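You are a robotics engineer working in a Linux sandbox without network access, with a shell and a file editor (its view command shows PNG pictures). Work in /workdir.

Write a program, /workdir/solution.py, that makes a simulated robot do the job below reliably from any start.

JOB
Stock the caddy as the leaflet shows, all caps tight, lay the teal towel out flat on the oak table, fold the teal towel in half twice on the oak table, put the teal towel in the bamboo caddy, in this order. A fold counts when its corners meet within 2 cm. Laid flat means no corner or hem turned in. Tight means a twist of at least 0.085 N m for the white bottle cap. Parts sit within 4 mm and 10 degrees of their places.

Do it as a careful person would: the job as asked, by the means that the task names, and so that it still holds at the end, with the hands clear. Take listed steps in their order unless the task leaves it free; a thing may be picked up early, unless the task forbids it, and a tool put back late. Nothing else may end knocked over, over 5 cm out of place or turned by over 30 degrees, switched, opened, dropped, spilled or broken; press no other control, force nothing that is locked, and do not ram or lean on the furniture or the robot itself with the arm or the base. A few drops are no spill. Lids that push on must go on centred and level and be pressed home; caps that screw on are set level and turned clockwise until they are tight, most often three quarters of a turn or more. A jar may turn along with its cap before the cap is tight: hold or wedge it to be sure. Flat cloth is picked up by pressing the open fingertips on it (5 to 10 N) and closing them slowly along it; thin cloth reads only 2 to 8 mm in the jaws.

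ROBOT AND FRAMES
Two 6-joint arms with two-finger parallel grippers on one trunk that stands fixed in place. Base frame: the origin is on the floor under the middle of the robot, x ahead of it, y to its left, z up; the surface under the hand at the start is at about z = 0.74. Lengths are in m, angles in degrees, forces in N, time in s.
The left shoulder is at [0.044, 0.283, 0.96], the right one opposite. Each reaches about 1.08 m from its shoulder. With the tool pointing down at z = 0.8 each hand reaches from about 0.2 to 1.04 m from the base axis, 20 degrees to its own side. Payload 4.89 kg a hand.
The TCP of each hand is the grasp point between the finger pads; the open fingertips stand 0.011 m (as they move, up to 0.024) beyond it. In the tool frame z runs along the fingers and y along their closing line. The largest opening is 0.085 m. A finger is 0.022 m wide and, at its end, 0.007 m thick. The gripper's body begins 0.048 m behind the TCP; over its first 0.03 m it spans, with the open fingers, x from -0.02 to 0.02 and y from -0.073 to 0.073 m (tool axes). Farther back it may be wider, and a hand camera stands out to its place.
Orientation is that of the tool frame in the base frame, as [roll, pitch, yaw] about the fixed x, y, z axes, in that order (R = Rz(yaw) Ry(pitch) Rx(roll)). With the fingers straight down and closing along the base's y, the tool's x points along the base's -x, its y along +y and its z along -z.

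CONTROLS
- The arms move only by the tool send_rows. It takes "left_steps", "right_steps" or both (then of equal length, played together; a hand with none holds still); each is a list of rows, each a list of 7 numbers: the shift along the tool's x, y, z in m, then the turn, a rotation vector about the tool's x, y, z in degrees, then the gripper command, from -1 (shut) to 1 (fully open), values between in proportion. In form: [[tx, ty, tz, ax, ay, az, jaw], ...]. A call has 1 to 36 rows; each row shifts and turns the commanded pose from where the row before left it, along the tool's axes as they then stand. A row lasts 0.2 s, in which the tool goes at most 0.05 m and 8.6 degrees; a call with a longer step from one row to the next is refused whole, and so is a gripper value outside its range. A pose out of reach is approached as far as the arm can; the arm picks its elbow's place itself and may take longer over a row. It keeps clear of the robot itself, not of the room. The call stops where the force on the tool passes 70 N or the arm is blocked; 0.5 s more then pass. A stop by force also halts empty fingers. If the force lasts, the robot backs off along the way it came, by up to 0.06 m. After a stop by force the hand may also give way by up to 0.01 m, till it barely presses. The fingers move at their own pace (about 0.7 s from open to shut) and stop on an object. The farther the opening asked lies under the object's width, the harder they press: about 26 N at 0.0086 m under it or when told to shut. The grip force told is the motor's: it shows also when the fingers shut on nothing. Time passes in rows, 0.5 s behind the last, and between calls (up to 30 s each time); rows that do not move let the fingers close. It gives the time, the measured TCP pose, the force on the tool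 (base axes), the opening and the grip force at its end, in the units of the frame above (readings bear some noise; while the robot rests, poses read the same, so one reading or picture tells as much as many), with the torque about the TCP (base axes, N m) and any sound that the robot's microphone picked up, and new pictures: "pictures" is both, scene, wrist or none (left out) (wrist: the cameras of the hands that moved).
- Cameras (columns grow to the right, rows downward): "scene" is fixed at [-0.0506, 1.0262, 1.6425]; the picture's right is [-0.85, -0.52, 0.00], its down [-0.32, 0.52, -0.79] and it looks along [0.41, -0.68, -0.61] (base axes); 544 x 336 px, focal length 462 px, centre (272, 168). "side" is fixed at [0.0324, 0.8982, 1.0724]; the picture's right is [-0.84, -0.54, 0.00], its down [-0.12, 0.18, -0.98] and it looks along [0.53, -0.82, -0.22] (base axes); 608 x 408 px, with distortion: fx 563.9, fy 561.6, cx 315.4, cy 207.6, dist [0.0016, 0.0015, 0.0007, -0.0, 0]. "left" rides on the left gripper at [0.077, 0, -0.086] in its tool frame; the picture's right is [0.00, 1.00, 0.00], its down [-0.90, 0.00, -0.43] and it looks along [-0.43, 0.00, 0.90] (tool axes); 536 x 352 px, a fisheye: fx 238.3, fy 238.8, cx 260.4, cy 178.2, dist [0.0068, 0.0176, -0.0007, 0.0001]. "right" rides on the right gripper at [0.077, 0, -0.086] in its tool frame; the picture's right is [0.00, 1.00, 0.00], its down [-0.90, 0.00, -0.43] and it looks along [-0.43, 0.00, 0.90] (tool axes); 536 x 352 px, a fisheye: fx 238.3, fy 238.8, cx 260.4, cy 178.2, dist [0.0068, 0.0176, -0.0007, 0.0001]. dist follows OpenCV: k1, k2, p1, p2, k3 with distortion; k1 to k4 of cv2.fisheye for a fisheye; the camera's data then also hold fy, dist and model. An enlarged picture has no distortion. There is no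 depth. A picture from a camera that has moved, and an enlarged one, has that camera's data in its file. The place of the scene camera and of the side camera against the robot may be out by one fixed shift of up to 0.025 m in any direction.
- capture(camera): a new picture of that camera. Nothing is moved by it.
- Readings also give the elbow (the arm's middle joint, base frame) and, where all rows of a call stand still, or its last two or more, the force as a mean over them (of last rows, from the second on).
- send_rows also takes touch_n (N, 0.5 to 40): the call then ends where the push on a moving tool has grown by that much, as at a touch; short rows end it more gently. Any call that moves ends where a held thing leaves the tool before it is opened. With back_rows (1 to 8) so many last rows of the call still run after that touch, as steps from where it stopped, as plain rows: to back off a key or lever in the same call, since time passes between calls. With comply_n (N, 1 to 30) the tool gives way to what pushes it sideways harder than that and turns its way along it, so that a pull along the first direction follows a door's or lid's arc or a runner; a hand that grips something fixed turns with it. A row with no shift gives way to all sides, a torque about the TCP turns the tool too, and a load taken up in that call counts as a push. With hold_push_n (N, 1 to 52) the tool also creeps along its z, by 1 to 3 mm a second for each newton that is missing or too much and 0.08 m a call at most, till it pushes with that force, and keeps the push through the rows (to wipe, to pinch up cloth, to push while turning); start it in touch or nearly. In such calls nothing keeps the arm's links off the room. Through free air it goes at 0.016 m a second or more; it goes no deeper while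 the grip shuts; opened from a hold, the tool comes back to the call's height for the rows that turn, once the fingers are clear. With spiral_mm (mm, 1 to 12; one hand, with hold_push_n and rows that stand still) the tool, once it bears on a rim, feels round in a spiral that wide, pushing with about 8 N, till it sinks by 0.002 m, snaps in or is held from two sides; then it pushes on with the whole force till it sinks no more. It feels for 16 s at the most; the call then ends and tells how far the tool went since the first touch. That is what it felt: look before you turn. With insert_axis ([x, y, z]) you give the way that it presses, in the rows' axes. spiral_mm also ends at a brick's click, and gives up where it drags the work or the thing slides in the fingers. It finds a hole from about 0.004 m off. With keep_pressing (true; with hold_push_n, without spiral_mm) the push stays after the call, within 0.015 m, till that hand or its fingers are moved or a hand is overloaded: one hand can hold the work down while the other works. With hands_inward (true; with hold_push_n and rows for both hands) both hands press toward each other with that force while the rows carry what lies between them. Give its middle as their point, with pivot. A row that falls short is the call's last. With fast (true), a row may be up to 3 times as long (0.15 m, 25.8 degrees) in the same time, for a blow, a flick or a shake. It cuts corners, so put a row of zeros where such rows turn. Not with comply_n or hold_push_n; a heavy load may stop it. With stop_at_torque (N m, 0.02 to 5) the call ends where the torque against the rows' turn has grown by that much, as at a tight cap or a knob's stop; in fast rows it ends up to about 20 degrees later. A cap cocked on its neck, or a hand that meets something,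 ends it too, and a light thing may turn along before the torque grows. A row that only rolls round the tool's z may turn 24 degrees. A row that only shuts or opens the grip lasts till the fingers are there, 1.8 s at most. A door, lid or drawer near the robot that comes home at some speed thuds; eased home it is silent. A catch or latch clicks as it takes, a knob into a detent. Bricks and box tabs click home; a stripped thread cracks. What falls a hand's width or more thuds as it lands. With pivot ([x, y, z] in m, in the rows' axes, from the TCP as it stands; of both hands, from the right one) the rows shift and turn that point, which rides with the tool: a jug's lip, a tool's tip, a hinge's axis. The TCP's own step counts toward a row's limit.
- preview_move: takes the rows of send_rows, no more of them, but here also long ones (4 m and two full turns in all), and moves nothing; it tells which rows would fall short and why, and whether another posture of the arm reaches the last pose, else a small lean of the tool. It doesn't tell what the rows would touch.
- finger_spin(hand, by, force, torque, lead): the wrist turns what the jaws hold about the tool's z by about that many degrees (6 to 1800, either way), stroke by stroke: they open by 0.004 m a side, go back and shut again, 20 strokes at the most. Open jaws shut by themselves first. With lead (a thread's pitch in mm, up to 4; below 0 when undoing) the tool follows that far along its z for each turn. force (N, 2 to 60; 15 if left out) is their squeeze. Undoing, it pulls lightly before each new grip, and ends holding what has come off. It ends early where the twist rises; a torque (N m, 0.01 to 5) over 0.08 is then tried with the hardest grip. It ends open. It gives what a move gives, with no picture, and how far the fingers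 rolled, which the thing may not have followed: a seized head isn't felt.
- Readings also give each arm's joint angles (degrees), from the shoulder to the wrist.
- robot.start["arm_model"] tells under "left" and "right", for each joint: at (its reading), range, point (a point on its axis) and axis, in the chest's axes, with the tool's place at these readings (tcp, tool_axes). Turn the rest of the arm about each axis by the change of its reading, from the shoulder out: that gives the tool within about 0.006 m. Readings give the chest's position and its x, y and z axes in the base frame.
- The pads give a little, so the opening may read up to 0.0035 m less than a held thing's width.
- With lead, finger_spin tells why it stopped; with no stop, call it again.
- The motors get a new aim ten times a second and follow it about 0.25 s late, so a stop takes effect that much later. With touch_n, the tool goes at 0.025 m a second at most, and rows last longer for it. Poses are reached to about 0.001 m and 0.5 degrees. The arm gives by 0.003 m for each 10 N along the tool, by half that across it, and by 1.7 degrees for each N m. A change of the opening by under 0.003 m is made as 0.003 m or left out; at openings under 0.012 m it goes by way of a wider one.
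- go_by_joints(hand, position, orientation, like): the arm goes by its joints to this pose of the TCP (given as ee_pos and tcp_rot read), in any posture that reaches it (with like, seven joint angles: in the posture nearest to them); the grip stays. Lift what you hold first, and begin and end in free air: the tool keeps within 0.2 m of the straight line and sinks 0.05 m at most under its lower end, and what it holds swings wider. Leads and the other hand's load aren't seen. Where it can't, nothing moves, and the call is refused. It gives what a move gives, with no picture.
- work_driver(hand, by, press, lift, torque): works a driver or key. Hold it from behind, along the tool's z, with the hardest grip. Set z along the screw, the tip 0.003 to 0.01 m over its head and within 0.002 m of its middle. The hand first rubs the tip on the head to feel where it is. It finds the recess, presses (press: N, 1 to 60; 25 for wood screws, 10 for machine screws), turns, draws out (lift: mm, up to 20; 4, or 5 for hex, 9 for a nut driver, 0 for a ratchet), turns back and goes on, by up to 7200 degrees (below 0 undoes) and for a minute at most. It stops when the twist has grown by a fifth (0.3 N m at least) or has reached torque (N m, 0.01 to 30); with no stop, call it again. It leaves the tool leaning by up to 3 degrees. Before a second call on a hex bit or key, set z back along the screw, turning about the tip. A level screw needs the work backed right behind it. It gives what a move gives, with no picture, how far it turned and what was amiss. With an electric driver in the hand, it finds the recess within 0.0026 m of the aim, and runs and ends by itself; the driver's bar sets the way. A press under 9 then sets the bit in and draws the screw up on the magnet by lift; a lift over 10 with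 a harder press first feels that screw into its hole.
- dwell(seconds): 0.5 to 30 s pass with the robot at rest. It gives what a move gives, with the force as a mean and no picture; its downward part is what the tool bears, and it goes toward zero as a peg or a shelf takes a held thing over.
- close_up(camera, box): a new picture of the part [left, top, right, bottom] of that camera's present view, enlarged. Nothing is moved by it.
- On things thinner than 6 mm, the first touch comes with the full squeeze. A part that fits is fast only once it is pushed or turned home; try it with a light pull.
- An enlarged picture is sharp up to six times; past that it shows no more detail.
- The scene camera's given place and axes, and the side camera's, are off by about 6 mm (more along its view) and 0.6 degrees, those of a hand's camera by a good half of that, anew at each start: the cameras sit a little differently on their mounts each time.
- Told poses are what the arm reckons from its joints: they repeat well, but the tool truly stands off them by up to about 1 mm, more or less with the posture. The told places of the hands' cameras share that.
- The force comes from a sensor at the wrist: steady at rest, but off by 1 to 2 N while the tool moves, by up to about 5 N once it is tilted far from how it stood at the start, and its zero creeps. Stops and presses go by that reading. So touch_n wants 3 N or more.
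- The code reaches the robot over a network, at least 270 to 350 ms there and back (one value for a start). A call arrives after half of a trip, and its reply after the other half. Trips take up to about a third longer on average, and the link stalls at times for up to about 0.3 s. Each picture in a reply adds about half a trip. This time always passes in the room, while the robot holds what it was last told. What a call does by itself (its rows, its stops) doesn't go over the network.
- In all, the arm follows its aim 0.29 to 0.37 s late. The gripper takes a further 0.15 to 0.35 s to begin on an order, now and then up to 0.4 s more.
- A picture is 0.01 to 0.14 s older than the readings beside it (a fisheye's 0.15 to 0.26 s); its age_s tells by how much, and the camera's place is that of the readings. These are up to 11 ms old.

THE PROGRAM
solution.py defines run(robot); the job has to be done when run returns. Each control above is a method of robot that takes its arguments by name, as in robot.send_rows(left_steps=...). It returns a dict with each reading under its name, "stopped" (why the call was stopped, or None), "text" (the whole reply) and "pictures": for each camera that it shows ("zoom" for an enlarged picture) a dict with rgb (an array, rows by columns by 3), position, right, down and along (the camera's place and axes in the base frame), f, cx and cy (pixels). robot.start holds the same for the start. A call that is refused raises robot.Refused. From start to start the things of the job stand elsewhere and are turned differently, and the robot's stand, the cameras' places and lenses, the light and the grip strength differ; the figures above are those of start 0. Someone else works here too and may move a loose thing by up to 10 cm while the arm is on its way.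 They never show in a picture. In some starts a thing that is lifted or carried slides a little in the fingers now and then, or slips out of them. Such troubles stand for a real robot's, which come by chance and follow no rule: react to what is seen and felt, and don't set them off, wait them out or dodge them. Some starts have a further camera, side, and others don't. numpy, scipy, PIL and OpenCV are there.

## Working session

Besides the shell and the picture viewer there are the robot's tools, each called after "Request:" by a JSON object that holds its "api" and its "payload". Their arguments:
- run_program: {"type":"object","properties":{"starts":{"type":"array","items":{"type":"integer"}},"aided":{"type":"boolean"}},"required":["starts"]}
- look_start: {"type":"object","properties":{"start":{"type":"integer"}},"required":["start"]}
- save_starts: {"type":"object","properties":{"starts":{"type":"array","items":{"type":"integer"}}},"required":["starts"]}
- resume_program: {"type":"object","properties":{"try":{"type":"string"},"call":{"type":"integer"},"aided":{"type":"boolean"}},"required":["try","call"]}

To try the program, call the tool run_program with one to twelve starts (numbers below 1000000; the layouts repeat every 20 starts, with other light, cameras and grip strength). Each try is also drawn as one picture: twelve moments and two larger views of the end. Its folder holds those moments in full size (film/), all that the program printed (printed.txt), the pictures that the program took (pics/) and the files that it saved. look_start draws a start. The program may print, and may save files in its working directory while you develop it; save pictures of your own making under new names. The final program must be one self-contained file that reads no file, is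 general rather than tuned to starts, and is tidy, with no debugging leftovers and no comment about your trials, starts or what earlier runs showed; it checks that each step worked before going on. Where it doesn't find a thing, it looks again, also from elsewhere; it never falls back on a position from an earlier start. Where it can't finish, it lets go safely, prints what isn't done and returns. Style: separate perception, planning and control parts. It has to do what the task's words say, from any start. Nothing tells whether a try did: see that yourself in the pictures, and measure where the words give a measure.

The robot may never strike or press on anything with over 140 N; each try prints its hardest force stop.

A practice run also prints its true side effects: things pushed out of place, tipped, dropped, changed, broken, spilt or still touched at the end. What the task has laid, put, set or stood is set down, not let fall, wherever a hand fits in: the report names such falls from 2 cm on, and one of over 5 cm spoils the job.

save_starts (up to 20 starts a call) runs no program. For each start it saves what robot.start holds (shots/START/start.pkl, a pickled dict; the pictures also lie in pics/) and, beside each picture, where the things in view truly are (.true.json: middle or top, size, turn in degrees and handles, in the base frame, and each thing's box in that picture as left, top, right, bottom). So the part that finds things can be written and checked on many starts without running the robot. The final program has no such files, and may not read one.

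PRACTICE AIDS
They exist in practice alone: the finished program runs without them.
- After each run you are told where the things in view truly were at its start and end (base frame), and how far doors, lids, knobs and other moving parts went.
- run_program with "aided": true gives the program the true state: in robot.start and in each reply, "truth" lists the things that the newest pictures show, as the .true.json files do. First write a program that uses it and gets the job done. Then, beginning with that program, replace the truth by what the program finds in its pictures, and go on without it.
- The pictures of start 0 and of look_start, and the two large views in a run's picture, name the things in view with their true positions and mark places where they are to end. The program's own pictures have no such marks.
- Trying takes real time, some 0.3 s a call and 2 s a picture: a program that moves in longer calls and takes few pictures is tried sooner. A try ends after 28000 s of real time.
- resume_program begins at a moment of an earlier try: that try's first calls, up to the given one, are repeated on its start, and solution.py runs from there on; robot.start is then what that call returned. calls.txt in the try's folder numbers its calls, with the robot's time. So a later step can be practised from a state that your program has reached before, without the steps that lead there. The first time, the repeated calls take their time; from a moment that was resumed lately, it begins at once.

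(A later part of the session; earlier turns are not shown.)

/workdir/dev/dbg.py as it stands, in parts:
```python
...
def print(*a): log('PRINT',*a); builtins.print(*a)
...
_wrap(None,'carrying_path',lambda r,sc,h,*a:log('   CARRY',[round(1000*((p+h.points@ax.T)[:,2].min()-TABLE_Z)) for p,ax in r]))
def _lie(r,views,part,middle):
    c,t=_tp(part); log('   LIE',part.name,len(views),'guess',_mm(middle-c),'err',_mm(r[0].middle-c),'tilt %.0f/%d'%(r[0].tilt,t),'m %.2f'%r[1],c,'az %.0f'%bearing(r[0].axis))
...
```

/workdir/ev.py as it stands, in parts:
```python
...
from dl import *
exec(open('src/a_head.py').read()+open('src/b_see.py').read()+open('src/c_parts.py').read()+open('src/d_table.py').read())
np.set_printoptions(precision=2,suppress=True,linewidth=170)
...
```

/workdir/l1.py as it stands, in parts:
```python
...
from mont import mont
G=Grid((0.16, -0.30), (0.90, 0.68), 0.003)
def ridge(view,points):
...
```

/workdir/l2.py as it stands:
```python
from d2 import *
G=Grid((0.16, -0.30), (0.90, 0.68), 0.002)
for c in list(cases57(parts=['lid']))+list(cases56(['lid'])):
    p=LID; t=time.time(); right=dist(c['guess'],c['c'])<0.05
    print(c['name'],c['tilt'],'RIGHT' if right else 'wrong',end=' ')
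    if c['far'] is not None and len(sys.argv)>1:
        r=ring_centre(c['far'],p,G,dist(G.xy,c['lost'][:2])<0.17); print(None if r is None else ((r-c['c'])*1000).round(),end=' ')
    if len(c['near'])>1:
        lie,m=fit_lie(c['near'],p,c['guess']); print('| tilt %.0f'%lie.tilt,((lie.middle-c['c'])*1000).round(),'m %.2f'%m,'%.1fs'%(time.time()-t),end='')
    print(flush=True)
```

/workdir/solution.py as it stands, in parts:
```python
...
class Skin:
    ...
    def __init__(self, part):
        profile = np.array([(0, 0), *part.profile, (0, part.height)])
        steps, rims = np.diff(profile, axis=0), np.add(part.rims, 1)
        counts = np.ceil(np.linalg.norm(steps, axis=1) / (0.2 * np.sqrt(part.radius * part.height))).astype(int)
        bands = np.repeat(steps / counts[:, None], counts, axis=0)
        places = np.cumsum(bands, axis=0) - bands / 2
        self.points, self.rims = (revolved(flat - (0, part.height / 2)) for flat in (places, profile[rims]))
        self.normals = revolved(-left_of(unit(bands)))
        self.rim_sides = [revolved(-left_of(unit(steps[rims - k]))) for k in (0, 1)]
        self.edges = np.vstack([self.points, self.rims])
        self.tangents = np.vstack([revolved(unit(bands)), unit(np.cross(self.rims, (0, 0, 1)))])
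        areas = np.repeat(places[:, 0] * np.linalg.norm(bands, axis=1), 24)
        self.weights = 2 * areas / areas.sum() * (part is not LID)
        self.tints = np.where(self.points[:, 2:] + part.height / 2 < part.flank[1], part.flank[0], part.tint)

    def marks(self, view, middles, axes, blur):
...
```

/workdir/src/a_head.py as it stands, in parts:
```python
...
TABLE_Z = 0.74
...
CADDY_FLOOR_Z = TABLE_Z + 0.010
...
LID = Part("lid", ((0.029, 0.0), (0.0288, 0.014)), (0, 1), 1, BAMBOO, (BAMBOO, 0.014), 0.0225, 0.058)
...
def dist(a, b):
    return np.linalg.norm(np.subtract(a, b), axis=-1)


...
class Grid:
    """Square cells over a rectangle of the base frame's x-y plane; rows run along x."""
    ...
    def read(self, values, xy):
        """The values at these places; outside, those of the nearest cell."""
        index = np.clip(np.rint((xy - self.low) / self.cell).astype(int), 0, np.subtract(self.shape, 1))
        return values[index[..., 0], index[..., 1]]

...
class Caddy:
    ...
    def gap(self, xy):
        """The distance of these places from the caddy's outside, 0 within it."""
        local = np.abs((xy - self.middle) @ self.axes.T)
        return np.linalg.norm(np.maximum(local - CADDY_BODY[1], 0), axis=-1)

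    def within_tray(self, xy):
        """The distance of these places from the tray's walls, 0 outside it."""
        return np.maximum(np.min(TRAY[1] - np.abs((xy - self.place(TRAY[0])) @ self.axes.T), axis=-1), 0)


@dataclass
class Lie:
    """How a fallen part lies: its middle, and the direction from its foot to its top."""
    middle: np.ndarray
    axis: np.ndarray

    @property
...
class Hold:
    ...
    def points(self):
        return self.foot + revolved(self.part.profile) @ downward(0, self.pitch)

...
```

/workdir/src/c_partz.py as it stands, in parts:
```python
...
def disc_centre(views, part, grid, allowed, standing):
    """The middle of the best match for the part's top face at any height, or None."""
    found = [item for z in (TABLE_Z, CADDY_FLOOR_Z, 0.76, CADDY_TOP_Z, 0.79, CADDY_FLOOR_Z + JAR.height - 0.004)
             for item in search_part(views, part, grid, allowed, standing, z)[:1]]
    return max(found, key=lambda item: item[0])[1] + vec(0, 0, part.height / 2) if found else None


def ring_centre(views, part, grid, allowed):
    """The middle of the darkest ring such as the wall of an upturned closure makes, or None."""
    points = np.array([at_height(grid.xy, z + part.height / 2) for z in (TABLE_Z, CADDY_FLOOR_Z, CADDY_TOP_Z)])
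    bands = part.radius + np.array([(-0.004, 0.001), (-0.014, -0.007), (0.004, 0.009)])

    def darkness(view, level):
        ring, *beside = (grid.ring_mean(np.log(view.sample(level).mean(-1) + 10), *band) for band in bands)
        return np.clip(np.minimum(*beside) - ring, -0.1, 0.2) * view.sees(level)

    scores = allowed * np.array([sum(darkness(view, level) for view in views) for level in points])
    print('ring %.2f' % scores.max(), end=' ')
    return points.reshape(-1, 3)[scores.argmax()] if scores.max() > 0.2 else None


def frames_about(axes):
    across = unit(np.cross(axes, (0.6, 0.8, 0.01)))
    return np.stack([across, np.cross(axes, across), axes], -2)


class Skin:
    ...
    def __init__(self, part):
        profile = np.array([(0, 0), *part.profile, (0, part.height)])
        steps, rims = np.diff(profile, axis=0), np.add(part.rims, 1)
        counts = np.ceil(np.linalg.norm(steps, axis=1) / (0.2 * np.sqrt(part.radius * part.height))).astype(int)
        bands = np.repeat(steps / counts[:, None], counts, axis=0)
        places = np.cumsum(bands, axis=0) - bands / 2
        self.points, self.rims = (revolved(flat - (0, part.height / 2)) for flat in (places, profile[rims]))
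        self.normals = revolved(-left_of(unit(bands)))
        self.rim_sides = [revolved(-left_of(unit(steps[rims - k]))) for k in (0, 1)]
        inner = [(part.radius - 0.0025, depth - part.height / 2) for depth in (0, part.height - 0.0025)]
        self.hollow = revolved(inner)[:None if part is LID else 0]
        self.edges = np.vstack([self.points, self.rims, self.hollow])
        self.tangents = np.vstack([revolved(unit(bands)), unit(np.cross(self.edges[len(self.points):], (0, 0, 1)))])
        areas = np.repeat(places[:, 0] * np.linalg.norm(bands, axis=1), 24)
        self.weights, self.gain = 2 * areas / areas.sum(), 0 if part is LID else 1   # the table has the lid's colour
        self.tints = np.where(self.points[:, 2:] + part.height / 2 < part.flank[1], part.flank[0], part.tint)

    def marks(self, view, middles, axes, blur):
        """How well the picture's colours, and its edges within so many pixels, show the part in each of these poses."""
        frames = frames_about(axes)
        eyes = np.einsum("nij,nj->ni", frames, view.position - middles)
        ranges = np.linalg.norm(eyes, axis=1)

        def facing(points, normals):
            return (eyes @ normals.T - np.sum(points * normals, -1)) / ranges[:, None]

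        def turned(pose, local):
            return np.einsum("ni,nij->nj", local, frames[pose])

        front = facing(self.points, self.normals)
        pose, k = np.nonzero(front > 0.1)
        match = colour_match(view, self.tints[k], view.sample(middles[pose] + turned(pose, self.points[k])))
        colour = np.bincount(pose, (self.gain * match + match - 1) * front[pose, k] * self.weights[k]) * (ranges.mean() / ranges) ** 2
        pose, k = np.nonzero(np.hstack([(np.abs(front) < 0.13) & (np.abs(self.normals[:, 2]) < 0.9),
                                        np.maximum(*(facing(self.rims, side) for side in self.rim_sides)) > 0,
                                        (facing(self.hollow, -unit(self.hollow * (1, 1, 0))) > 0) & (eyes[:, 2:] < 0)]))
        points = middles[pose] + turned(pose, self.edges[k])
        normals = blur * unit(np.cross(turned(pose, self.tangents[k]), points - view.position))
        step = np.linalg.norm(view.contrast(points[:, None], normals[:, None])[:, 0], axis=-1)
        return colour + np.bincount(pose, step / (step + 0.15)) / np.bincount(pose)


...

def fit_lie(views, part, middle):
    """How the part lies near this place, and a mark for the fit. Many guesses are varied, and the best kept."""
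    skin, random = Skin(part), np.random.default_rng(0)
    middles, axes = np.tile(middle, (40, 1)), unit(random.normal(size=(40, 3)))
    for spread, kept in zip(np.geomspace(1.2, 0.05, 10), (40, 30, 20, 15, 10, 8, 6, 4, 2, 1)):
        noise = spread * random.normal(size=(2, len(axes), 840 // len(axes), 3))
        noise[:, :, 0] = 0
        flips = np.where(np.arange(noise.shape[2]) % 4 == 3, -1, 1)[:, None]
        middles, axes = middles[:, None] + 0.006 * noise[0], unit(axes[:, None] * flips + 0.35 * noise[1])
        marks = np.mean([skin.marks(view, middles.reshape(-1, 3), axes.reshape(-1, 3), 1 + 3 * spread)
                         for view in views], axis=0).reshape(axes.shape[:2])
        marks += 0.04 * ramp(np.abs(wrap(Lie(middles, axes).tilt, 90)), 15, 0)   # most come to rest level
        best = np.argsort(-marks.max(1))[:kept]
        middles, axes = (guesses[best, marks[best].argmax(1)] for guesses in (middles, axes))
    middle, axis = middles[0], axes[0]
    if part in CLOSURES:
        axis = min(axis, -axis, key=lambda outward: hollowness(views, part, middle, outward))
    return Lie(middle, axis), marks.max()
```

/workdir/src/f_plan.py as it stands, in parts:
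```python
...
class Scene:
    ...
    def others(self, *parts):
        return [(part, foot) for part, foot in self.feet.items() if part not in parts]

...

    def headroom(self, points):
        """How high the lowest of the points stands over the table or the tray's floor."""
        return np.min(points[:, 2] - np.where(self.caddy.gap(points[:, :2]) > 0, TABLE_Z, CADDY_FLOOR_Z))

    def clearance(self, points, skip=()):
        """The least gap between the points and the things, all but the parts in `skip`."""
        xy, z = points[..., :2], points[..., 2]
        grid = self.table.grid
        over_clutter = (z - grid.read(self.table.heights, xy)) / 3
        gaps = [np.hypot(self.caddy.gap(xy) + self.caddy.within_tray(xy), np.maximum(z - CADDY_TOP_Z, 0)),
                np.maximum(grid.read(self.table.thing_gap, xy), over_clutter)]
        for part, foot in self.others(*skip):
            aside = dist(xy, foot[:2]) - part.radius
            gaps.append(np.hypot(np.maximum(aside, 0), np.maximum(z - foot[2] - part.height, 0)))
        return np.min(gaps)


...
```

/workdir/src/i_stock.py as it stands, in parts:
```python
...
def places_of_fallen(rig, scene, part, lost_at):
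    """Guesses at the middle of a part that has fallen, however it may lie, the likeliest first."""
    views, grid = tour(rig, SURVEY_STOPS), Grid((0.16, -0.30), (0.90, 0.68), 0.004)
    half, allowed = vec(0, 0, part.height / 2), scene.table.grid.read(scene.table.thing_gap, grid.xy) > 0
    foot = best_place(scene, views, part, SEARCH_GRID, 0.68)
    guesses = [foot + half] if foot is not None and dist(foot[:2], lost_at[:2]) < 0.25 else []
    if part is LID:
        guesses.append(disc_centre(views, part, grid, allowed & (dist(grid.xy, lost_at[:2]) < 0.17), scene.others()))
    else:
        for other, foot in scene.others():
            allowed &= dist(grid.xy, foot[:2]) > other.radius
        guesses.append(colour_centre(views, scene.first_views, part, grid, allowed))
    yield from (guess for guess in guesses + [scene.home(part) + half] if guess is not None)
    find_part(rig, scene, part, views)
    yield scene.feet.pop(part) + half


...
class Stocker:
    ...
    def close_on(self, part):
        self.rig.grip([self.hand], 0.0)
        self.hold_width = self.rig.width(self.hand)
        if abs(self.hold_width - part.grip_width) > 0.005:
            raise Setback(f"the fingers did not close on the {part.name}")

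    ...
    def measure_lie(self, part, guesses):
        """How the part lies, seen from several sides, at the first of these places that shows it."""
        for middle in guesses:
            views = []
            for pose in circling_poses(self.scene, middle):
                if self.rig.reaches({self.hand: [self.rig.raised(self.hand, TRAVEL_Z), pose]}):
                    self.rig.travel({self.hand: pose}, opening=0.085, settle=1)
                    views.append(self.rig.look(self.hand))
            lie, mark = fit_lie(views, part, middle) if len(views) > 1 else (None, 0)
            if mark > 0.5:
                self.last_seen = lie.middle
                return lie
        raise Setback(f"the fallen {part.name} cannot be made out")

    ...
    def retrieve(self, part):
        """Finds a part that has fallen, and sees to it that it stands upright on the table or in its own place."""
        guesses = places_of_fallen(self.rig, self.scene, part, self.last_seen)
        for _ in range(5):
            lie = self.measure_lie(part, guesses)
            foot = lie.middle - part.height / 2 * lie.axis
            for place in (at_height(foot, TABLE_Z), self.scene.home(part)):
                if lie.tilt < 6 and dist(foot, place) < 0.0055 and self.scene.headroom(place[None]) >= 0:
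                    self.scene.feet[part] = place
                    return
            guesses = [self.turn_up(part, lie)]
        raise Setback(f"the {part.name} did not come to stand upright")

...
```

View /workdir/v/m.png

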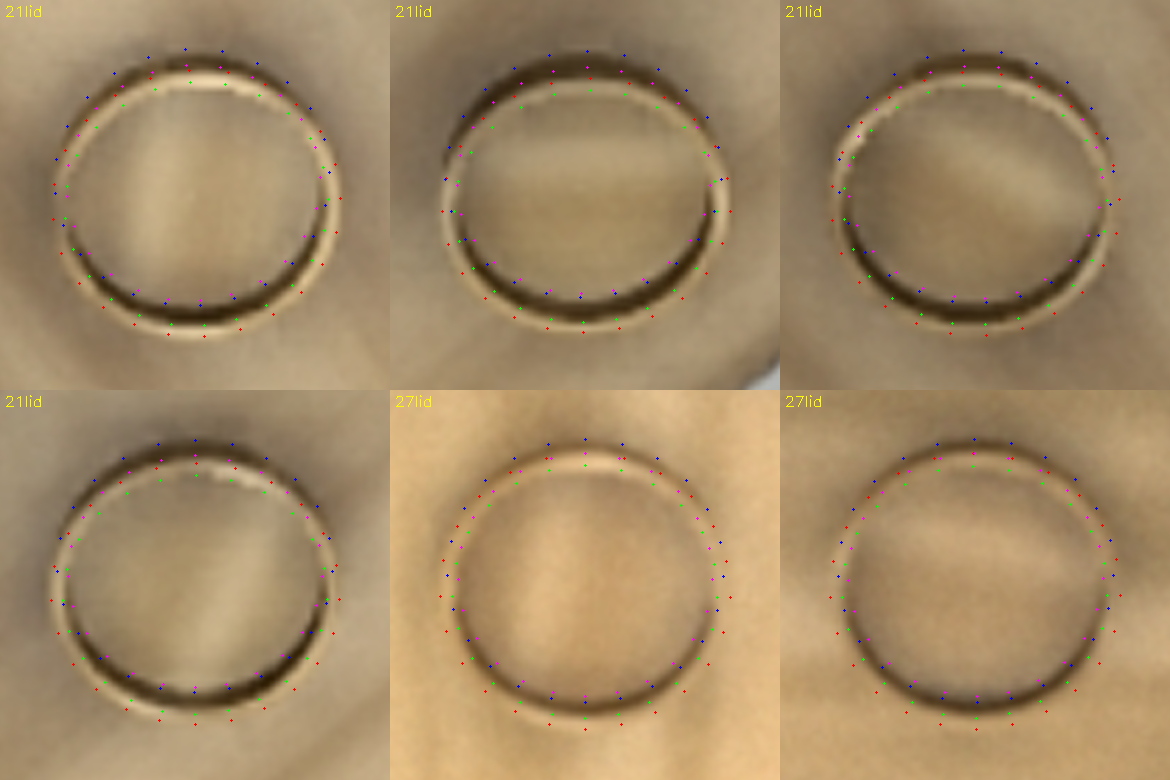

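```bash
cd /workdir && export OMP_NUM_THREADS=1 OPENBLAS_NUM_THREADS=1; python3 - <<'E'
import re
p='src/c_partz.py'; s=open(p).read()
s=s.replace('''        self.weights, self.gain = 2 * areas / areas.sum(), 0 if part is LID else 1   # the table has the lid's colour
''','''        self.weights = 2 * areas / areas.sum()
        self.colour_marks = (-0.3, 0) if part is LID else (-1, 1)   # the table has the lid's colour
''')
s=s.replace('''        colour = np.bincount(pose, (self.gain * match + match - 1) * front[pose, k] * self.weights[k]) * (ranges.mean() / ranges) ** 2
''','''        colour = np.bincount(pose, np.interp(match, (0, 1), self.colour_marks) * front[pose, k] * self.weights[k])
''')
s=s.replace("return colour + np.bincount(pose, step / (step + 0.15)) / np.bincount(pose)","return colour * (ranges.mean() / ranges) ** 2 + np.bincount(pose, step / (step + 0.15)) / np.bincount(pose)")
s=s.replace("[(part.radius - 0.0025, depth - part.height / 2) for depth in (0, part.height - 0.0025)]","[(part.radius - 0.003, depth - part.height / 2) for depth in (0, 0.009)]")
s=s.replace("def fit_lie(views, part, middle):","def fit_lie(views, part, middle, caddy):")
s=s.replace('''   # most come to rest level
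''','''   # most come to rest level
        rims = middles[..., None, :] + skin.rims[::3] @ frames_about(axes)
        marks += 40 * np.minimum(caddy.headroom(rims) + 0.002, 0)
''')
s=s.replace("scores.max() > 0.2 else","scores.max() > 0.38 else")
open(p,'w').write(s)
p='src/f_plan.py'; s=open(p).read()
s=s.replace('''    def headroom(self, points):
        """How high the lowest of the points stands over the table or the tray's floor."""
        return np.min(points[:, 2] - np.where(self.caddy.gap(points[:, :2]) > 0, TABLE_Z, CADDY_FLOOR_Z))

''','').replace("scene.headroom","scene.caddy.headroom")
open(p,'w').write(s)
p='src/a_head.py'; s=open(p).read()
s=s.replace('''axis=-1), 0)


@dataclass
class Lie''','''axis=-1), 0)

    def headroom(self, points):
        """How high the lowest of the points stands over the table or the caddy's floor."""
        return np.min(points[..., 2] - np.where(self.gap(points[..., :2]) > 0, TABLE_Z, CADDY_FLOOR_Z), axis=-1)


@dataclass
class Lie''')
open(p,'w').write(s)
p='src/i_stock.py'; s=open(p).read()
s=s.replace("self.scene.headroom","self.scene.caddy.headroom").replace("fit_lie(views, part, middle)","fit_lie(views, part, middle, self.scene.caddy)")
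s=s.replace('''        guesses.append(disc_centre(views, part, grid, allowed & (dist(grid.xy, lost_at[:2]) < 0.17), scene.others()))
''','''        allowed &= dist(grid.xy, lost_at[:2]) < 0.17
        guesses += [ring_centre(views, part, grid, allowed), disc_centre(views, part, grid, allowed, scene.others())]
''').replace("Grid((0.16, -0.30), (0.90, 0.68), 0.004)","Grid((0.16, -0.30), (0.90, 0.68), 0.003)")
open(p,'w').write(s)
E
sed -i "s/c\['guess'\]); print/c['guess'],c['scene'].caddy); print/; s/0.68), 0.002)/0.68), 0.003)/" l2.py; sed -i 's/def _lie(r,views,part,middle)/def _lie(r,views,part,middle,*a)/' dev/dbg.py; python3 l2.py 1
```

```text
21lid 180 RIGHT ring 0.50 [-1.  1.  0.] | tilt 179 [-0. -0.  1.] m 0.71 3.0s
21lid 180 RIGHT | tilt 179 [-0.  0. -1.] m 0.71 2.7s
21lid 180 wrong ring 0.80 [-2.  0.  0.] | tilt 64 [   9. -169.   18.] m 0.40 2.3s
21lid 180 wrong | tilt 0 [-50. 261.  55.] m 0.55 2.5s
21lid 180 wrong | tilt 89 [ 50. 258.  27.] m 0.37 2.5s
21lid 180 wrong ring 0.35 None | tilt 63 [-46. 243.  31.] m 0.51 2.9s
21lid 180 wrong ring 0.33 None | tilt 68 [-127.  162.   35.] m 0.49 2.7s
21lid 180 wrong ring 0.34 None | tilt 174 [-123.  176.   17.] m 0.41 3.4s
22lid 180 wrong ring 0.47 [-6. -7. 10.] | tilt 90 [-17. -64.  20.] m 0.30 3.4s
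22lid 180 wrong | tilt 0 [   5. -217.   56.] m 0.53 2.6s
22lid 180 wrong | tilt 90 [106. -61.  23.] m 0.37 2.3s
22lid 180 wrong ring 0.33 None | tilt 36 [   5. -215.   26.] m 0.50 2.9s
22lid 180 wrong ring 0.29 None | tilt 61 [-182. -134.   32.] m 0.51 2.7s
22lid 180 wrong ring 0.29 None | tilt 90 [-15. -64.  20.] m 0.30 2.7s
27lid 90 RIGHT ring 0.32 None | tilt 101 [-5. -2.  1.] m 0.55 2.5s
27lid 90 RIGHT | tilt 90 [ 0.  0. -0.] m 0.58 2.2s
27lid 0 RIGHT | tilt 0 [-0. -0. -0.] m 0.71 2.3s
29lid 180 wrong ring 0.60 [-2. -1.  0.] | tilt 59 [-136.  -80.   29.] m 0.38 2.6s
29lid 180 wrong | tilt 0 [  23. -199.   55.] m 0.54 2.3s
29lid 180 wrong | tilt 94 [ 130. -206.   23.] m 0.36 2.1s
29lid 180 wrong ring 0.33 None | tilt 67 [  73. -192.   30.] m 0.45 2.5s
29lid 180 wrong ring 0.34 None | tilt 58 [-16. -76.  44.] m 0.41 2.4s
29lid 180 wrong ring 0.35 None | tilt 62 [-143. -115.   34.] m 0.47 2.8s
20lid 0 RIGHT ring 0.40 [-55. -25.   0.] | tilt 2 [-0.  0. -1.] m 0.69 2.3s
22lid 20 RIGHT ring 0.30 None | tilt 6 [-1.  1.  2.] m 0.57 2.3s
24lid 90 RIGHT ring 0.32 None | tilt 90 [ 0.  0. -0.] m 0.65 2.1s
27lid 180 RIGHT ring 0.50 [0. 0. 0.] | tilt 179 [-0.  1. -0.] m 0.58 2.2s
29lid 19 RIGHT ring 0.36 None | tilt 5 [-0.  2. -3.] m 0.58 2.1s
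33lid 45 RIGHT ring 0.51 [-85. -46.  14.] | tilt 43 [-0.  1.  1.] m 0.50 2.0s
37lid 0 RIGHT ring 0.30 None | tilt 2 [ 0.  0. -0.] m 0.73 2.2s
22lid 0 RIGHT ring 0.23 None 
```

```bash
cd /workdir && python3 - <<'E'
p='src/c_partz.py'; s=open(p).read()
s=s.replace("    print('ring %.2f' % scores.max(), end=' ')\n","").replace("scores.max() > 0.38","scores.max() > 0.4")
open(p,'w').write(s)
p='src/f_plan.py'; s=open(p).read()
s=s.replace('''    def clearance(self, points, skip=()):''','''    def is_taken(self, point):
        """Whether the point lies well within one of the parts."""
        return any(dist(point[:2], foot[:2]) < part.radius and point[2] < foot[2] + part.height - 0.009
                   for part, foot in self.others())

    def clearance(self, points, skip=()):''')
open(p,'w').write(s)
p='src/i_stock.py'; s=open(p).read()
s=s.replace("if mark > 0.5:\n","if mark > 0.48 and not self.scene.is_taken(lie.middle):\n")
s=s.replace("if abs(self.hold_width - part.grip_width) > 0.005:","if not -0.008 < self.hold_width - part.grip_width < 0.005:")
open(p,'w').write(s)
E
cat src/j_towel.py src/e_towel.py
```

```text
# ======================================================================================
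# The job: the towel
# ======================================================================================

class TowelHandler:

    def __init__(self, rig, scene):
        self.rig, self.scene = rig, scene
        self.spot = work_spot(scene)
        self.place = scene.towel
        self.tried = []
        self.folded = False

    # ---- looking, pinching and letting go

    def look(self, height=0.38, thickness=0.005):
        """The towel's whole outline, seen from right above by the nearer hand's camera."""
        rig = self.rig
        for attempt in range(4):
            hand, other = ("left", "right") if self.place[1] > 0.08 else ("right", "left")
            over = vec(np.clip(self.place + vec(0.08 - 0.27 * height, 0), (0.36, -0.6), (0.75, 0.6)), TABLE_Z + height)
            aside = vec(0.45, SIDES[other] * max(SIDES[other] * over[1] + 0.5, 0.15), 1.08)
            rig.travel({hand: (over, downward()), other: (aside, downward(45 * SIDES[hand]))}, opening=0.085, settle=1)
            try:
                outline = Outline(rig.look(hand), over, 0.36, TABLE_Z + thickness)
            except Setback:
                self.place = find_towel(rig)
                continue
            self.place = outline.middle
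            if outline.whole and dist(self.place, over[:2]) < 0.09 or attempt == 3:
                return outline
            height = 0.38
        raise Setback("the towel was not found")

    def inspect(self, fold, toward=vec(0, 1)):
        """The folded towel's corners, if its outline shows that the fold has come out right."""
        outline = self.look(0.27, fold.thickness)
        box = outline.box(toward)
        if not fold.fits(outline, box):
            raise Setback(f"the {fold.name} is not neat")
        return box

    def approach(self, pinches):
        """The hands' ways to just over their pinches."""
        rig = self.rig
        rig.aims.update({hand: pinch.opening for hand, pinch in pinches.items()})
        return {hand: [rig.raised(hand, TRAVEL_Z),
                       (vec(pinch.point, TRAVEL_Z + 0.02), pinch.axes),
                       fingertips_at(pinch.point, 0.046, pinch.axes)] for hand, pinch in pinches.items()}

    def pinch(self, pinches):
        """Presses the open fingertips on the cloth and closes them along it."""
        rig = self.rig
        rig.move(self.approach(pinches))
        for hand, pinch in pinches.items():
            rig.try_move({hand: [fingertips_at(pinch.point, -0.012, pinch.axes)]}, touch_n=4)
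        push = max(pinch.push for pinch in pinches.values())
        rig.press(pinches, push)
        rig.grip(pinches, 0.0, hold_push_n=push)
        for hand in pinches:
            if self.holds(hand) and rig.squeeze(hand) < 15:
                rig.grip([hand], 0.02)
                rig.grip([hand], 0.0)
        self.check_grip(pinches)

    def pinch_layers(self, hand, pinch, layers):
        """Pinches the folded towel; unless all its layers came along, smooths it out again and says no."""
        self.pinch({hand: pinch})
        if self.rig.width(hand) > 0.0035 * layers:
            return True
        self.smooth_out(hand, pinch.opening)
        return False

    def smooth_out(self, hand, opening):
        """Lets go by drawing the fingertips apart on the cloth, which takes the pinched ridge out."""
        self.rig.grip([hand], opening, stages=8, hold_push_n=7)
        self.rig.move({hand: [self.rig.raised(hand, TRAVEL_Z + 0.03)]}, step=0.025)

    def holds(self, hand):
        return self.rig.width(hand) > 0.0015

    def check_grip(self, hands):
        if not all(map(self.holds, hands)):
            raise Setback("the towel is not in the fingers")

    def let_go(self, hands, opening=0.03, back=0.07):
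        """Opens the fingers, draws them back out of the cloth, and raises the hands upright."""
        rig = self.rig
        rig.grip(hands, opening)
        clear = {hand: rig.position(hand) - back * rig.axes(hand)[:, 2] for hand in hands}
        rig.move({hand: [(position, None), (position + vec(0, 0, 0.06), downward(yaw_of(rig.axes(hand))))]
                  for hand, position in clear.items()})

    def trail_down(self, hands):
        """Lays what hangs from the hands over the work spot, and lets go."""
        rig = self.rig
        now = np.mean([rig.position(hand) for hand in hands], axis=0)
        middle = self.spot + vec(0, 0.1 * (hands == ["left"]))
        goals = (vec(middle + vec(0.07, 0), min(now[2], TABLE_Z + 0.33)), vec(middle - vec(0.12, 0), TABLE_Z + 0.045))
        rig.try_move({hand: [(rig.position(hand) + goal - now, None) for goal in goals] for hand in hands}, step=0.025)
        self.place = middle
        self.let_go(hands)

    def recover(self):
        """Frees the hands; what they still hold aloft is laid down first."""
        rig = self.rig
        holding = [hand for hand in SIDES if rig.aims[hand] == 0 and self.holds(hand)]
        empty = [hand for hand in SIDES if hand not in holding]
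        if empty:
            rig.grip(empty, 0.04)
            rig.move({hand: [rig.raised(hand, TRAVEL_Z)] for hand in empty})
        if holding and min(rig.position(hand)[2] for hand in holding) > TABLE_Z + 0.08:
            if empty:
                rig.travel({hand: PARKED[hand] for hand in empty})
            self.trail_down(holding)
        elif holding:
            self.let_go(holding)

    # ---- laying it out flat

    def take_corner(self, outline, direction):
        """Pinches the corner that lies foremost this way with the right hand."""
        self.rig.travel({"left": PARKED["left"]})
        for pinch in pulling_options(self.scene, outline, direction, self.tried):
            if self.rig.reaches(self.approach({"right": pinch})):
                self.tried.append(pinch.point)
                self.pinch({"right": pinch})
                return pinch
        raise Setback("no corner of the towel can be pinched")

    def pull(self, outline, direction):
        """Pulls the towel over the work spot by its foremost corner."""
        pinch = self.take_corner(outline, direction)
        goal = self.spot + 0.13 * direction
        self.rig.move({"right": [fingertips_at(pinch.point, 0.03, pinch.axes), fingertips_at(goal, 0.03, pinch.axes),
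                                 fingertips_at(goal + 0.01 * direction, 0.012, pinch.axes)]}, step=0.025)
        self.let_go(["right"])
        self.place, self.tried = self.spot, []

    def shake_out(self, outline):
        """Opens up a folded towel: lifts it by a loose corner till it hangs free, and trails it down."""
        pinch = self.take_corner(outline, heading(135))
        self.rig.move({"right": [fingertips_at(pinch.point, 0.06, pinch.axes),
                                 fingertips_at(self.spot + vec(0.07, 0), 0.40, pinch.axes)]}, step=0.03, settle=3)
        self.check_grip(["right"])
        self.trail_down(["right"])
        self.tried = []

    def hang(self, pinches):
        """Lifts the towel by two corners and draws the hem between them straight; gives the hands' span."""
        rig = self.rig
        self.pinch(pinches)
        left, right = (pinches[hand].point for hand in SIDES)
        span = min(dist(left, right), HEM_SPAN)
        high = hem_poses(self.spot, 0.33, span)
        turned = hem_poses((left + right + 2 * self.spot) / 4, 0.2, span, yaw=wrap(bearing(left - right) - 90) / 2)
        rig.move({hand: [(rig.position(hand) + vec(0, 0, 0.05), None), turned[hand], high[hand]] for hand in SIDES},
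                 step=0.03)
        self.check_grip(SIDES)
        if span < HEM_SPAN - 0.005:
            wide = hem_poses(self.spot, 0.33, HEM_SPAN)
            taut = not rig.try_move({hand: [wide[hand]] for hand in SIDES}, touch_n=3)
            span = dist(rig.position("left"), rig.position("right")) - 0.01 * taut
        return span

    def spread(self, pinches, way):
        """Lifts the towel by a hem and lays it down, with that hem leading."""
        self.tried += [pinch.point for pinch in pinches.values()]
        span = self.hang(pinches)
        free_hem = self.spot - vec(way * (TOWEL_SIDE / 2 + 0.008), 0)
        self.rig.move(hem_path(free_hem, way, [(TRAIL[0][0], 0.31)] + LAY_OUT, span), step=0.022)
        self.check_grip(SIDES)
        self.let_go(SIDES)
        self.place, self.tried = self.spot, [self.rig.position(hand)[:2] for hand in SIDES]

    def flattening_step(self, outline):
        shift = self.spot - outline.middle
        options = (option for option in spreading_options(self.scene, outline, self.tried)
                   if self.rig.reaches(self.approach(option[1])))
        cost, pinches, way = next(options, (np.inf, None, None))
        if cost < (1.0 if np.linalg.norm(shift) > 0.08 else 2.5):
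            self.spread(pinches, way)
        else:
            self.pull(outline, unit(shift))

    def fetch(self, outline):
        """Brings the towel from the caddy back onto the work spot."""
        rig = self.rig
        rig.travel({"right": PARKED["right"]})
        self.pinch({"left": rescue_pinch(self.scene, outline)})
        rig.move({"left": [rig.raised("left", TABLE_Z + 0.32)]}, step=0.025)
        self.trail_down(["left"])

    def flatten(self):
        """Lays the towel out flat; gives its corners."""
        stuck = 4 * self.folded   # steps since it last lay more than half open
        for _ in range(24):
            outline = self.look()
            corners = outline.flat_corners()
            if corners is not None:
                return corners
            stuck = stuck + 1 if outline.area < 0.58 * TOWEL_SIDE ** 2 else 0
            try:
                if np.mean(self.scene.caddy.gap(outline.points) == 0) > 0.1:
                    self.fetch(outline)
                elif stuck > 4:
                    self.shake_out(outline)
                    stuck = 0
                else:
                    self.flattening_step(outline)
            except Setback as setback:
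                print("setback:", setback)
                self.recover()
        raise Setback("the towel did not come to lie flat")

    # ---- folding

    def fold_first(self, corners):
        """Lifts the towel by its middle line, so that the halves fall together, and lays it down doubled."""
        rig = self.rig
        pinches = crease_pinches(corners)
        self.pinch(pinches)
        span = dist(*(pinch.point for pinch in pinches.values()))
        laying = doubling_path(self.scene, self.spot, span)
        rig.move({hand: [rig.raised(hand, TABLE_Z + 0.13), laying[hand][0]] for hand in SIDES}, step=0.02, settle=2)
        self.check_grip(SIDES)
        rig.move(laying, step=0.015)
        self.check_grip(SIDES)
        self.let_go(SIDES, back=0.03)
        self.place = self.spot

    def fold_second(self):
        """Takes both layers at the strip's right end and turns that half over onto the other."""
        rig = self.rig
        for push in (8, 10, 12):
            box = self.inspect(STRIP)
            pinch = end_pinch(box, push)
            if self.pinch_layers("right", pinch, 2):
                break
        else:
            raise Setback("the fingers did not take both layers")
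        # The pinch drags the strip along a little, so its other end is measured again from the top of the arc.
        way = fold_way(box)
        corners = box[:2] - 0.016 * way
        rig.move({"right": arc_path(pinch.point, landing(corners.mean(0), way), ARC_UP)}, step=0.02, settle=1)
        view = rig.look("right")
        end = np.mean([corner_near(view, corner, unit(corner - corners.mean(0)) + way, TABLE_Z + 0.01)
                       for corner in corners], axis=0)
        rig.move({"right": arc_path(pinch.point, landing(end, way), ARC_DOWN)}, step=0.015)
        self.check_grip(["right"])
        self.let_go(["right"], opening=0.025)
        self.place = end - TOWEL_SIDE / 4 * way

    # ---- putting it in the caddy

    def take_bundle(self):
        for push in (16, 19, 22):
            pinch = bundle_pinch(self.inspect(SQUARE), push)
            self.rig.travel({"right": (vec(0.45, min(pinch.point[1] - 0.35, -0.45), 1.08), downward())})
            if self.pinch_layers("left", pinch, 4):
                return
        raise Setback("the fingers did not take all four layers")

    def stow(self):
        """Carries the folded towel over, looking for the caddy on the way, and lays it in the tray."""
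        rig, scene = self.rig, self.scene
        self.take_bundle()
        high, start = TABLE_Z + 0.27, rig.position("left")[:2]
        beside = scene.caddy.middle + 0.22 * unit(start - scene.caddy.middle)
        rig.move({"left": [rig.raised("left", high), (vec(beside, high), None)]}, step=0.025, settle=1)
        refit_caddy(scene, rig.look("left"))
        path = tray_path(scene.caddy)
        rig.move({"left": [(at_height(path[0][0], high), path[0][1])]}, step=0.025)
        self.check_grip(["left"])
        rig.move({"left": path}, step=0.015)
        rig.try_move({"left": [(rig.position("left") - vec(0, 0, 0.04), None)]}, touch_n=6)
        self.smooth_out("left", 0.08)
        self.place = scene.caddy.place(TRAY[0])
        box = self.inspect(STOWED, scene.caddy.axes[1])
        if np.abs((box - scene.caddy.place(TRAY[0])) @ scene.caddy.axes.T).max() > TRAY[1][0] + 0.008:
            raise Setback("the towel is not wholly in the tray")

    def fold_and_stow(self):
        corners = self.flatten()
        self.folded = True
        self.fold_first(corners)
        self.fold_second()
        self.stow()
# ======================================================================================
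# Perception: the towel
# ======================================================================================

@dataclass
class Corner:
    """A bend of the towel's outline, where two lines along it meet."""
    index: int
    point: np.ndarray
    doubt: float   # 0 for a sharp right angle between straight hems; about 1 and more for a mere bulge


def fitted_line(points):
    middle = points.mean(0)
    direction = np.linalg.svd(points - middle, full_matrices=False)[2][0]
    return middle, direction * np.sign(direction @ (points[-1] - points[0]))


def crossing(line, other):
    return line[0] + line[1] * cross2(other[0] - line[0], other[1]) / (cross2(line[1], other[1]) + 1e-9)


class Outline:
    """The towel's outline from above, anticlockwise.

    `whole` tells whether all of it was in view; `roughness` is high where hems or ridges show well inside it.
    """
    spacing = 0.002

    def __init__(self, view, middle, half, z):
        grid = Grid.around(middle, half, 0.001)
        cells = at_height(grid.xy, z)
        seen = view.sees(cells)
        rgb = view.sample(cells)
        mask = largest_region(ndimage.binary_opening(seen & towel_coloured(view, rgb), iterations=2))
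        if mask.sum() < 500:
            raise Setback("the towel is not in view")
        self.whole = not np.any(mask & ~ndimage.binary_erosion(seen, iterations=4))
        contours, _ = cv2.findContours(mask.T.astype(np.uint8), cv2.RETR_EXTERNAL, cv2.CHAIN_APPROX_NONE)
        loop = ndimage.gaussian_filter1d(grid.low + contours[0][::-1, 0] * grid.cell, 1.5, axis=0, mode="wrap")
        along = vec(0, np.cumsum(dist(loop[1:], loop[:-1])))
        steps = np.arange(0, along[-1], self.spacing)
        self.points = np.stack([np.interp(steps, along, axis) for axis in loop.T], -1)
        self.middle = grid.xy[mask].mean(0)
        depth = ndimage.distance_transform_edt(ndimage.binary_fill_holes(mask)) * grid.cell
        inner = depth >= min(0.025, depth.max() / 2)
        shade = np.log(rgb[..., 1:].mean(-1) + 5)
        lines = np.abs(ndimage.gaussian_filter(shade, 1.5) - ndimage.gaussian_filter(shade, 4))
        self.inner, self.roughness = grid.xy[inner][::50], np.percentile(lines[inner], 97)
        self.area = cross2(self.points, np.roll(self.points, -1, 0)).sum() / 2
        self.corners = self._corners()

    def stretch(self, index, start, end):
        """The points between these distances along the outline from a given one, in that order."""
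        count = int(abs(end - start) / self.spacing) + 1
        return self.points[np.rint(index + np.linspace(start, end, count) / self.spacing).astype(int) % len(self.points)]

    def turning(self, near, far):
        """At each point, the angle by which the outline turns between stretches before and behind it."""
        near, far = round(near / self.spacing), round(far / self.spacing)
        before = np.roll(self.points, near, 0) - np.roll(self.points, far, 0)
        behind = np.roll(self.points, -far, 0) - np.roll(self.points, -near, 0)
        return wrap(bearing(behind) - bearing(before))

    def _corners(self):
        bend, close, wide = self.turning(0, 0.024), self.turning(0.004, 0.016), self.turning(0.006, 0.036)
        corners = []
        for index in np.flatnonzero((bend > 35) & (bend >= ndimage.maximum_filter1d(bend, 21, mode="wrap"))):
            point = crossing(*(fitted_line(self.stretch(index, 0.006 * way, 0.030 * way)) for way in (-1, 1)))
            blunt = dist(point, self.points[index])
            doubt = (abs(close[index] - 88) + abs(wide[index] - 90)) / 60 + ramp(blunt, 0.004, 0.012) / 2
            corners.append(Corner(index, point if blunt < 0.006 else self.points[index], doubt))
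        return corners

    def flat_corners(self):
        """The four corners if the towel lies flat, with nothing turned in; else None."""
        corners = sorted(sorted(self.corners, key=lambda c: c.doubt)[:4], key=lambda c: c.index)
        points = np.array([corner.point for corner in corners])
        if len(corners) < 4 or max(corner.doubt for corner in corners) > 0.5 or self.area < 0.94 * TOWEL_SIDE ** 2:
            return None
        return points if dist(points, np.roll(points, 1, 0)).min() > 0.95 * TOWEL_SIDE else None

    def box(self, toward):
        """The corners of a folded towel, where lines along its four sides meet, anticlockwise.

        The side from the first to the second corner faces most nearly the given way.
        """
        angle = cv2.minAreaRect(self.points.astype(np.float32) * 1000)[2]
        lines = []
        for normal in heading(bearing(toward) + wrap(angle - bearing(toward), 90) + np.arange(-90, 270, 90)):
            out, along = self.points @ normal, self.points @ left_of(normal)
            share = (along - along.min()) / np.ptp(along)
            lines.append(fitted_line(self.points[(out > out.mean()) & (np.abs(share - 0.5) < 0.35)]))
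        return np.array([crossing(lines[k], lines[(k + 1) % 4]) for k in range(4)])


@dataclass(frozen=True)
class Fold:
    """What the towel's outline is like when a fold has come out right."""
    name: str
    thickness: float
    width: tuple     # least and most
    length: tuple

    def fits(self, outline, box):
        sides = dist(box, np.roll(box, -1, 0))
        limits = np.array([self.width, self.length] * 2)
        filled = outline.area / (sides[::2].mean() * sides[1::2].mean())
        return (outline.whole and outline.roughness < 0.032 and 0.95 < filled < 1.06
                and np.all((limits[:, 0] < sides) & (sides < limits[:, 1])))


STRIP = Fold("first fold", 0.01, (0.135, 0.160), (0.280, 0.315))
SQUARE = Fold("second fold", 0.02, (0.135, 0.170), (0.128, 0.168))
STOWED = Fold("folded towel in the tray", 0.03, (0.135, 0.170), (0.125, 0.168))


def corner_near(view, expected, outward, z):
    """The corner of the cloth that sticks out farthest this way, near where one is expected."""
    corners = [corner.point for corner in Outline(view, expected, 0.07, z).corners
               if dist(corner.point, expected) < 0.05]
    if not corners:
        raise Setback("a corner of the towel is not where it should be")
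    return max(corners, key=lambda point: point @ outward)


def rough_towel_place(views):
    """Where most of the towel's colour shows on the table."""
    grid = Grid((0.15, -0.85), (1.0, 0.7), 0.005)
    cells = at_height(grid.xy, TABLE_Z + 0.01)
    votes = sum(view.sees(cells) * (towel_coloured(view, view.sample(cells)) - 0.5) for view in views)
    region = largest_region(ndimage.binary_opening(votes > 0, iterations=2))
    return grid.xy[region].mean(0) if region.sum() * grid.cell ** 2 > 0.006 else None
```

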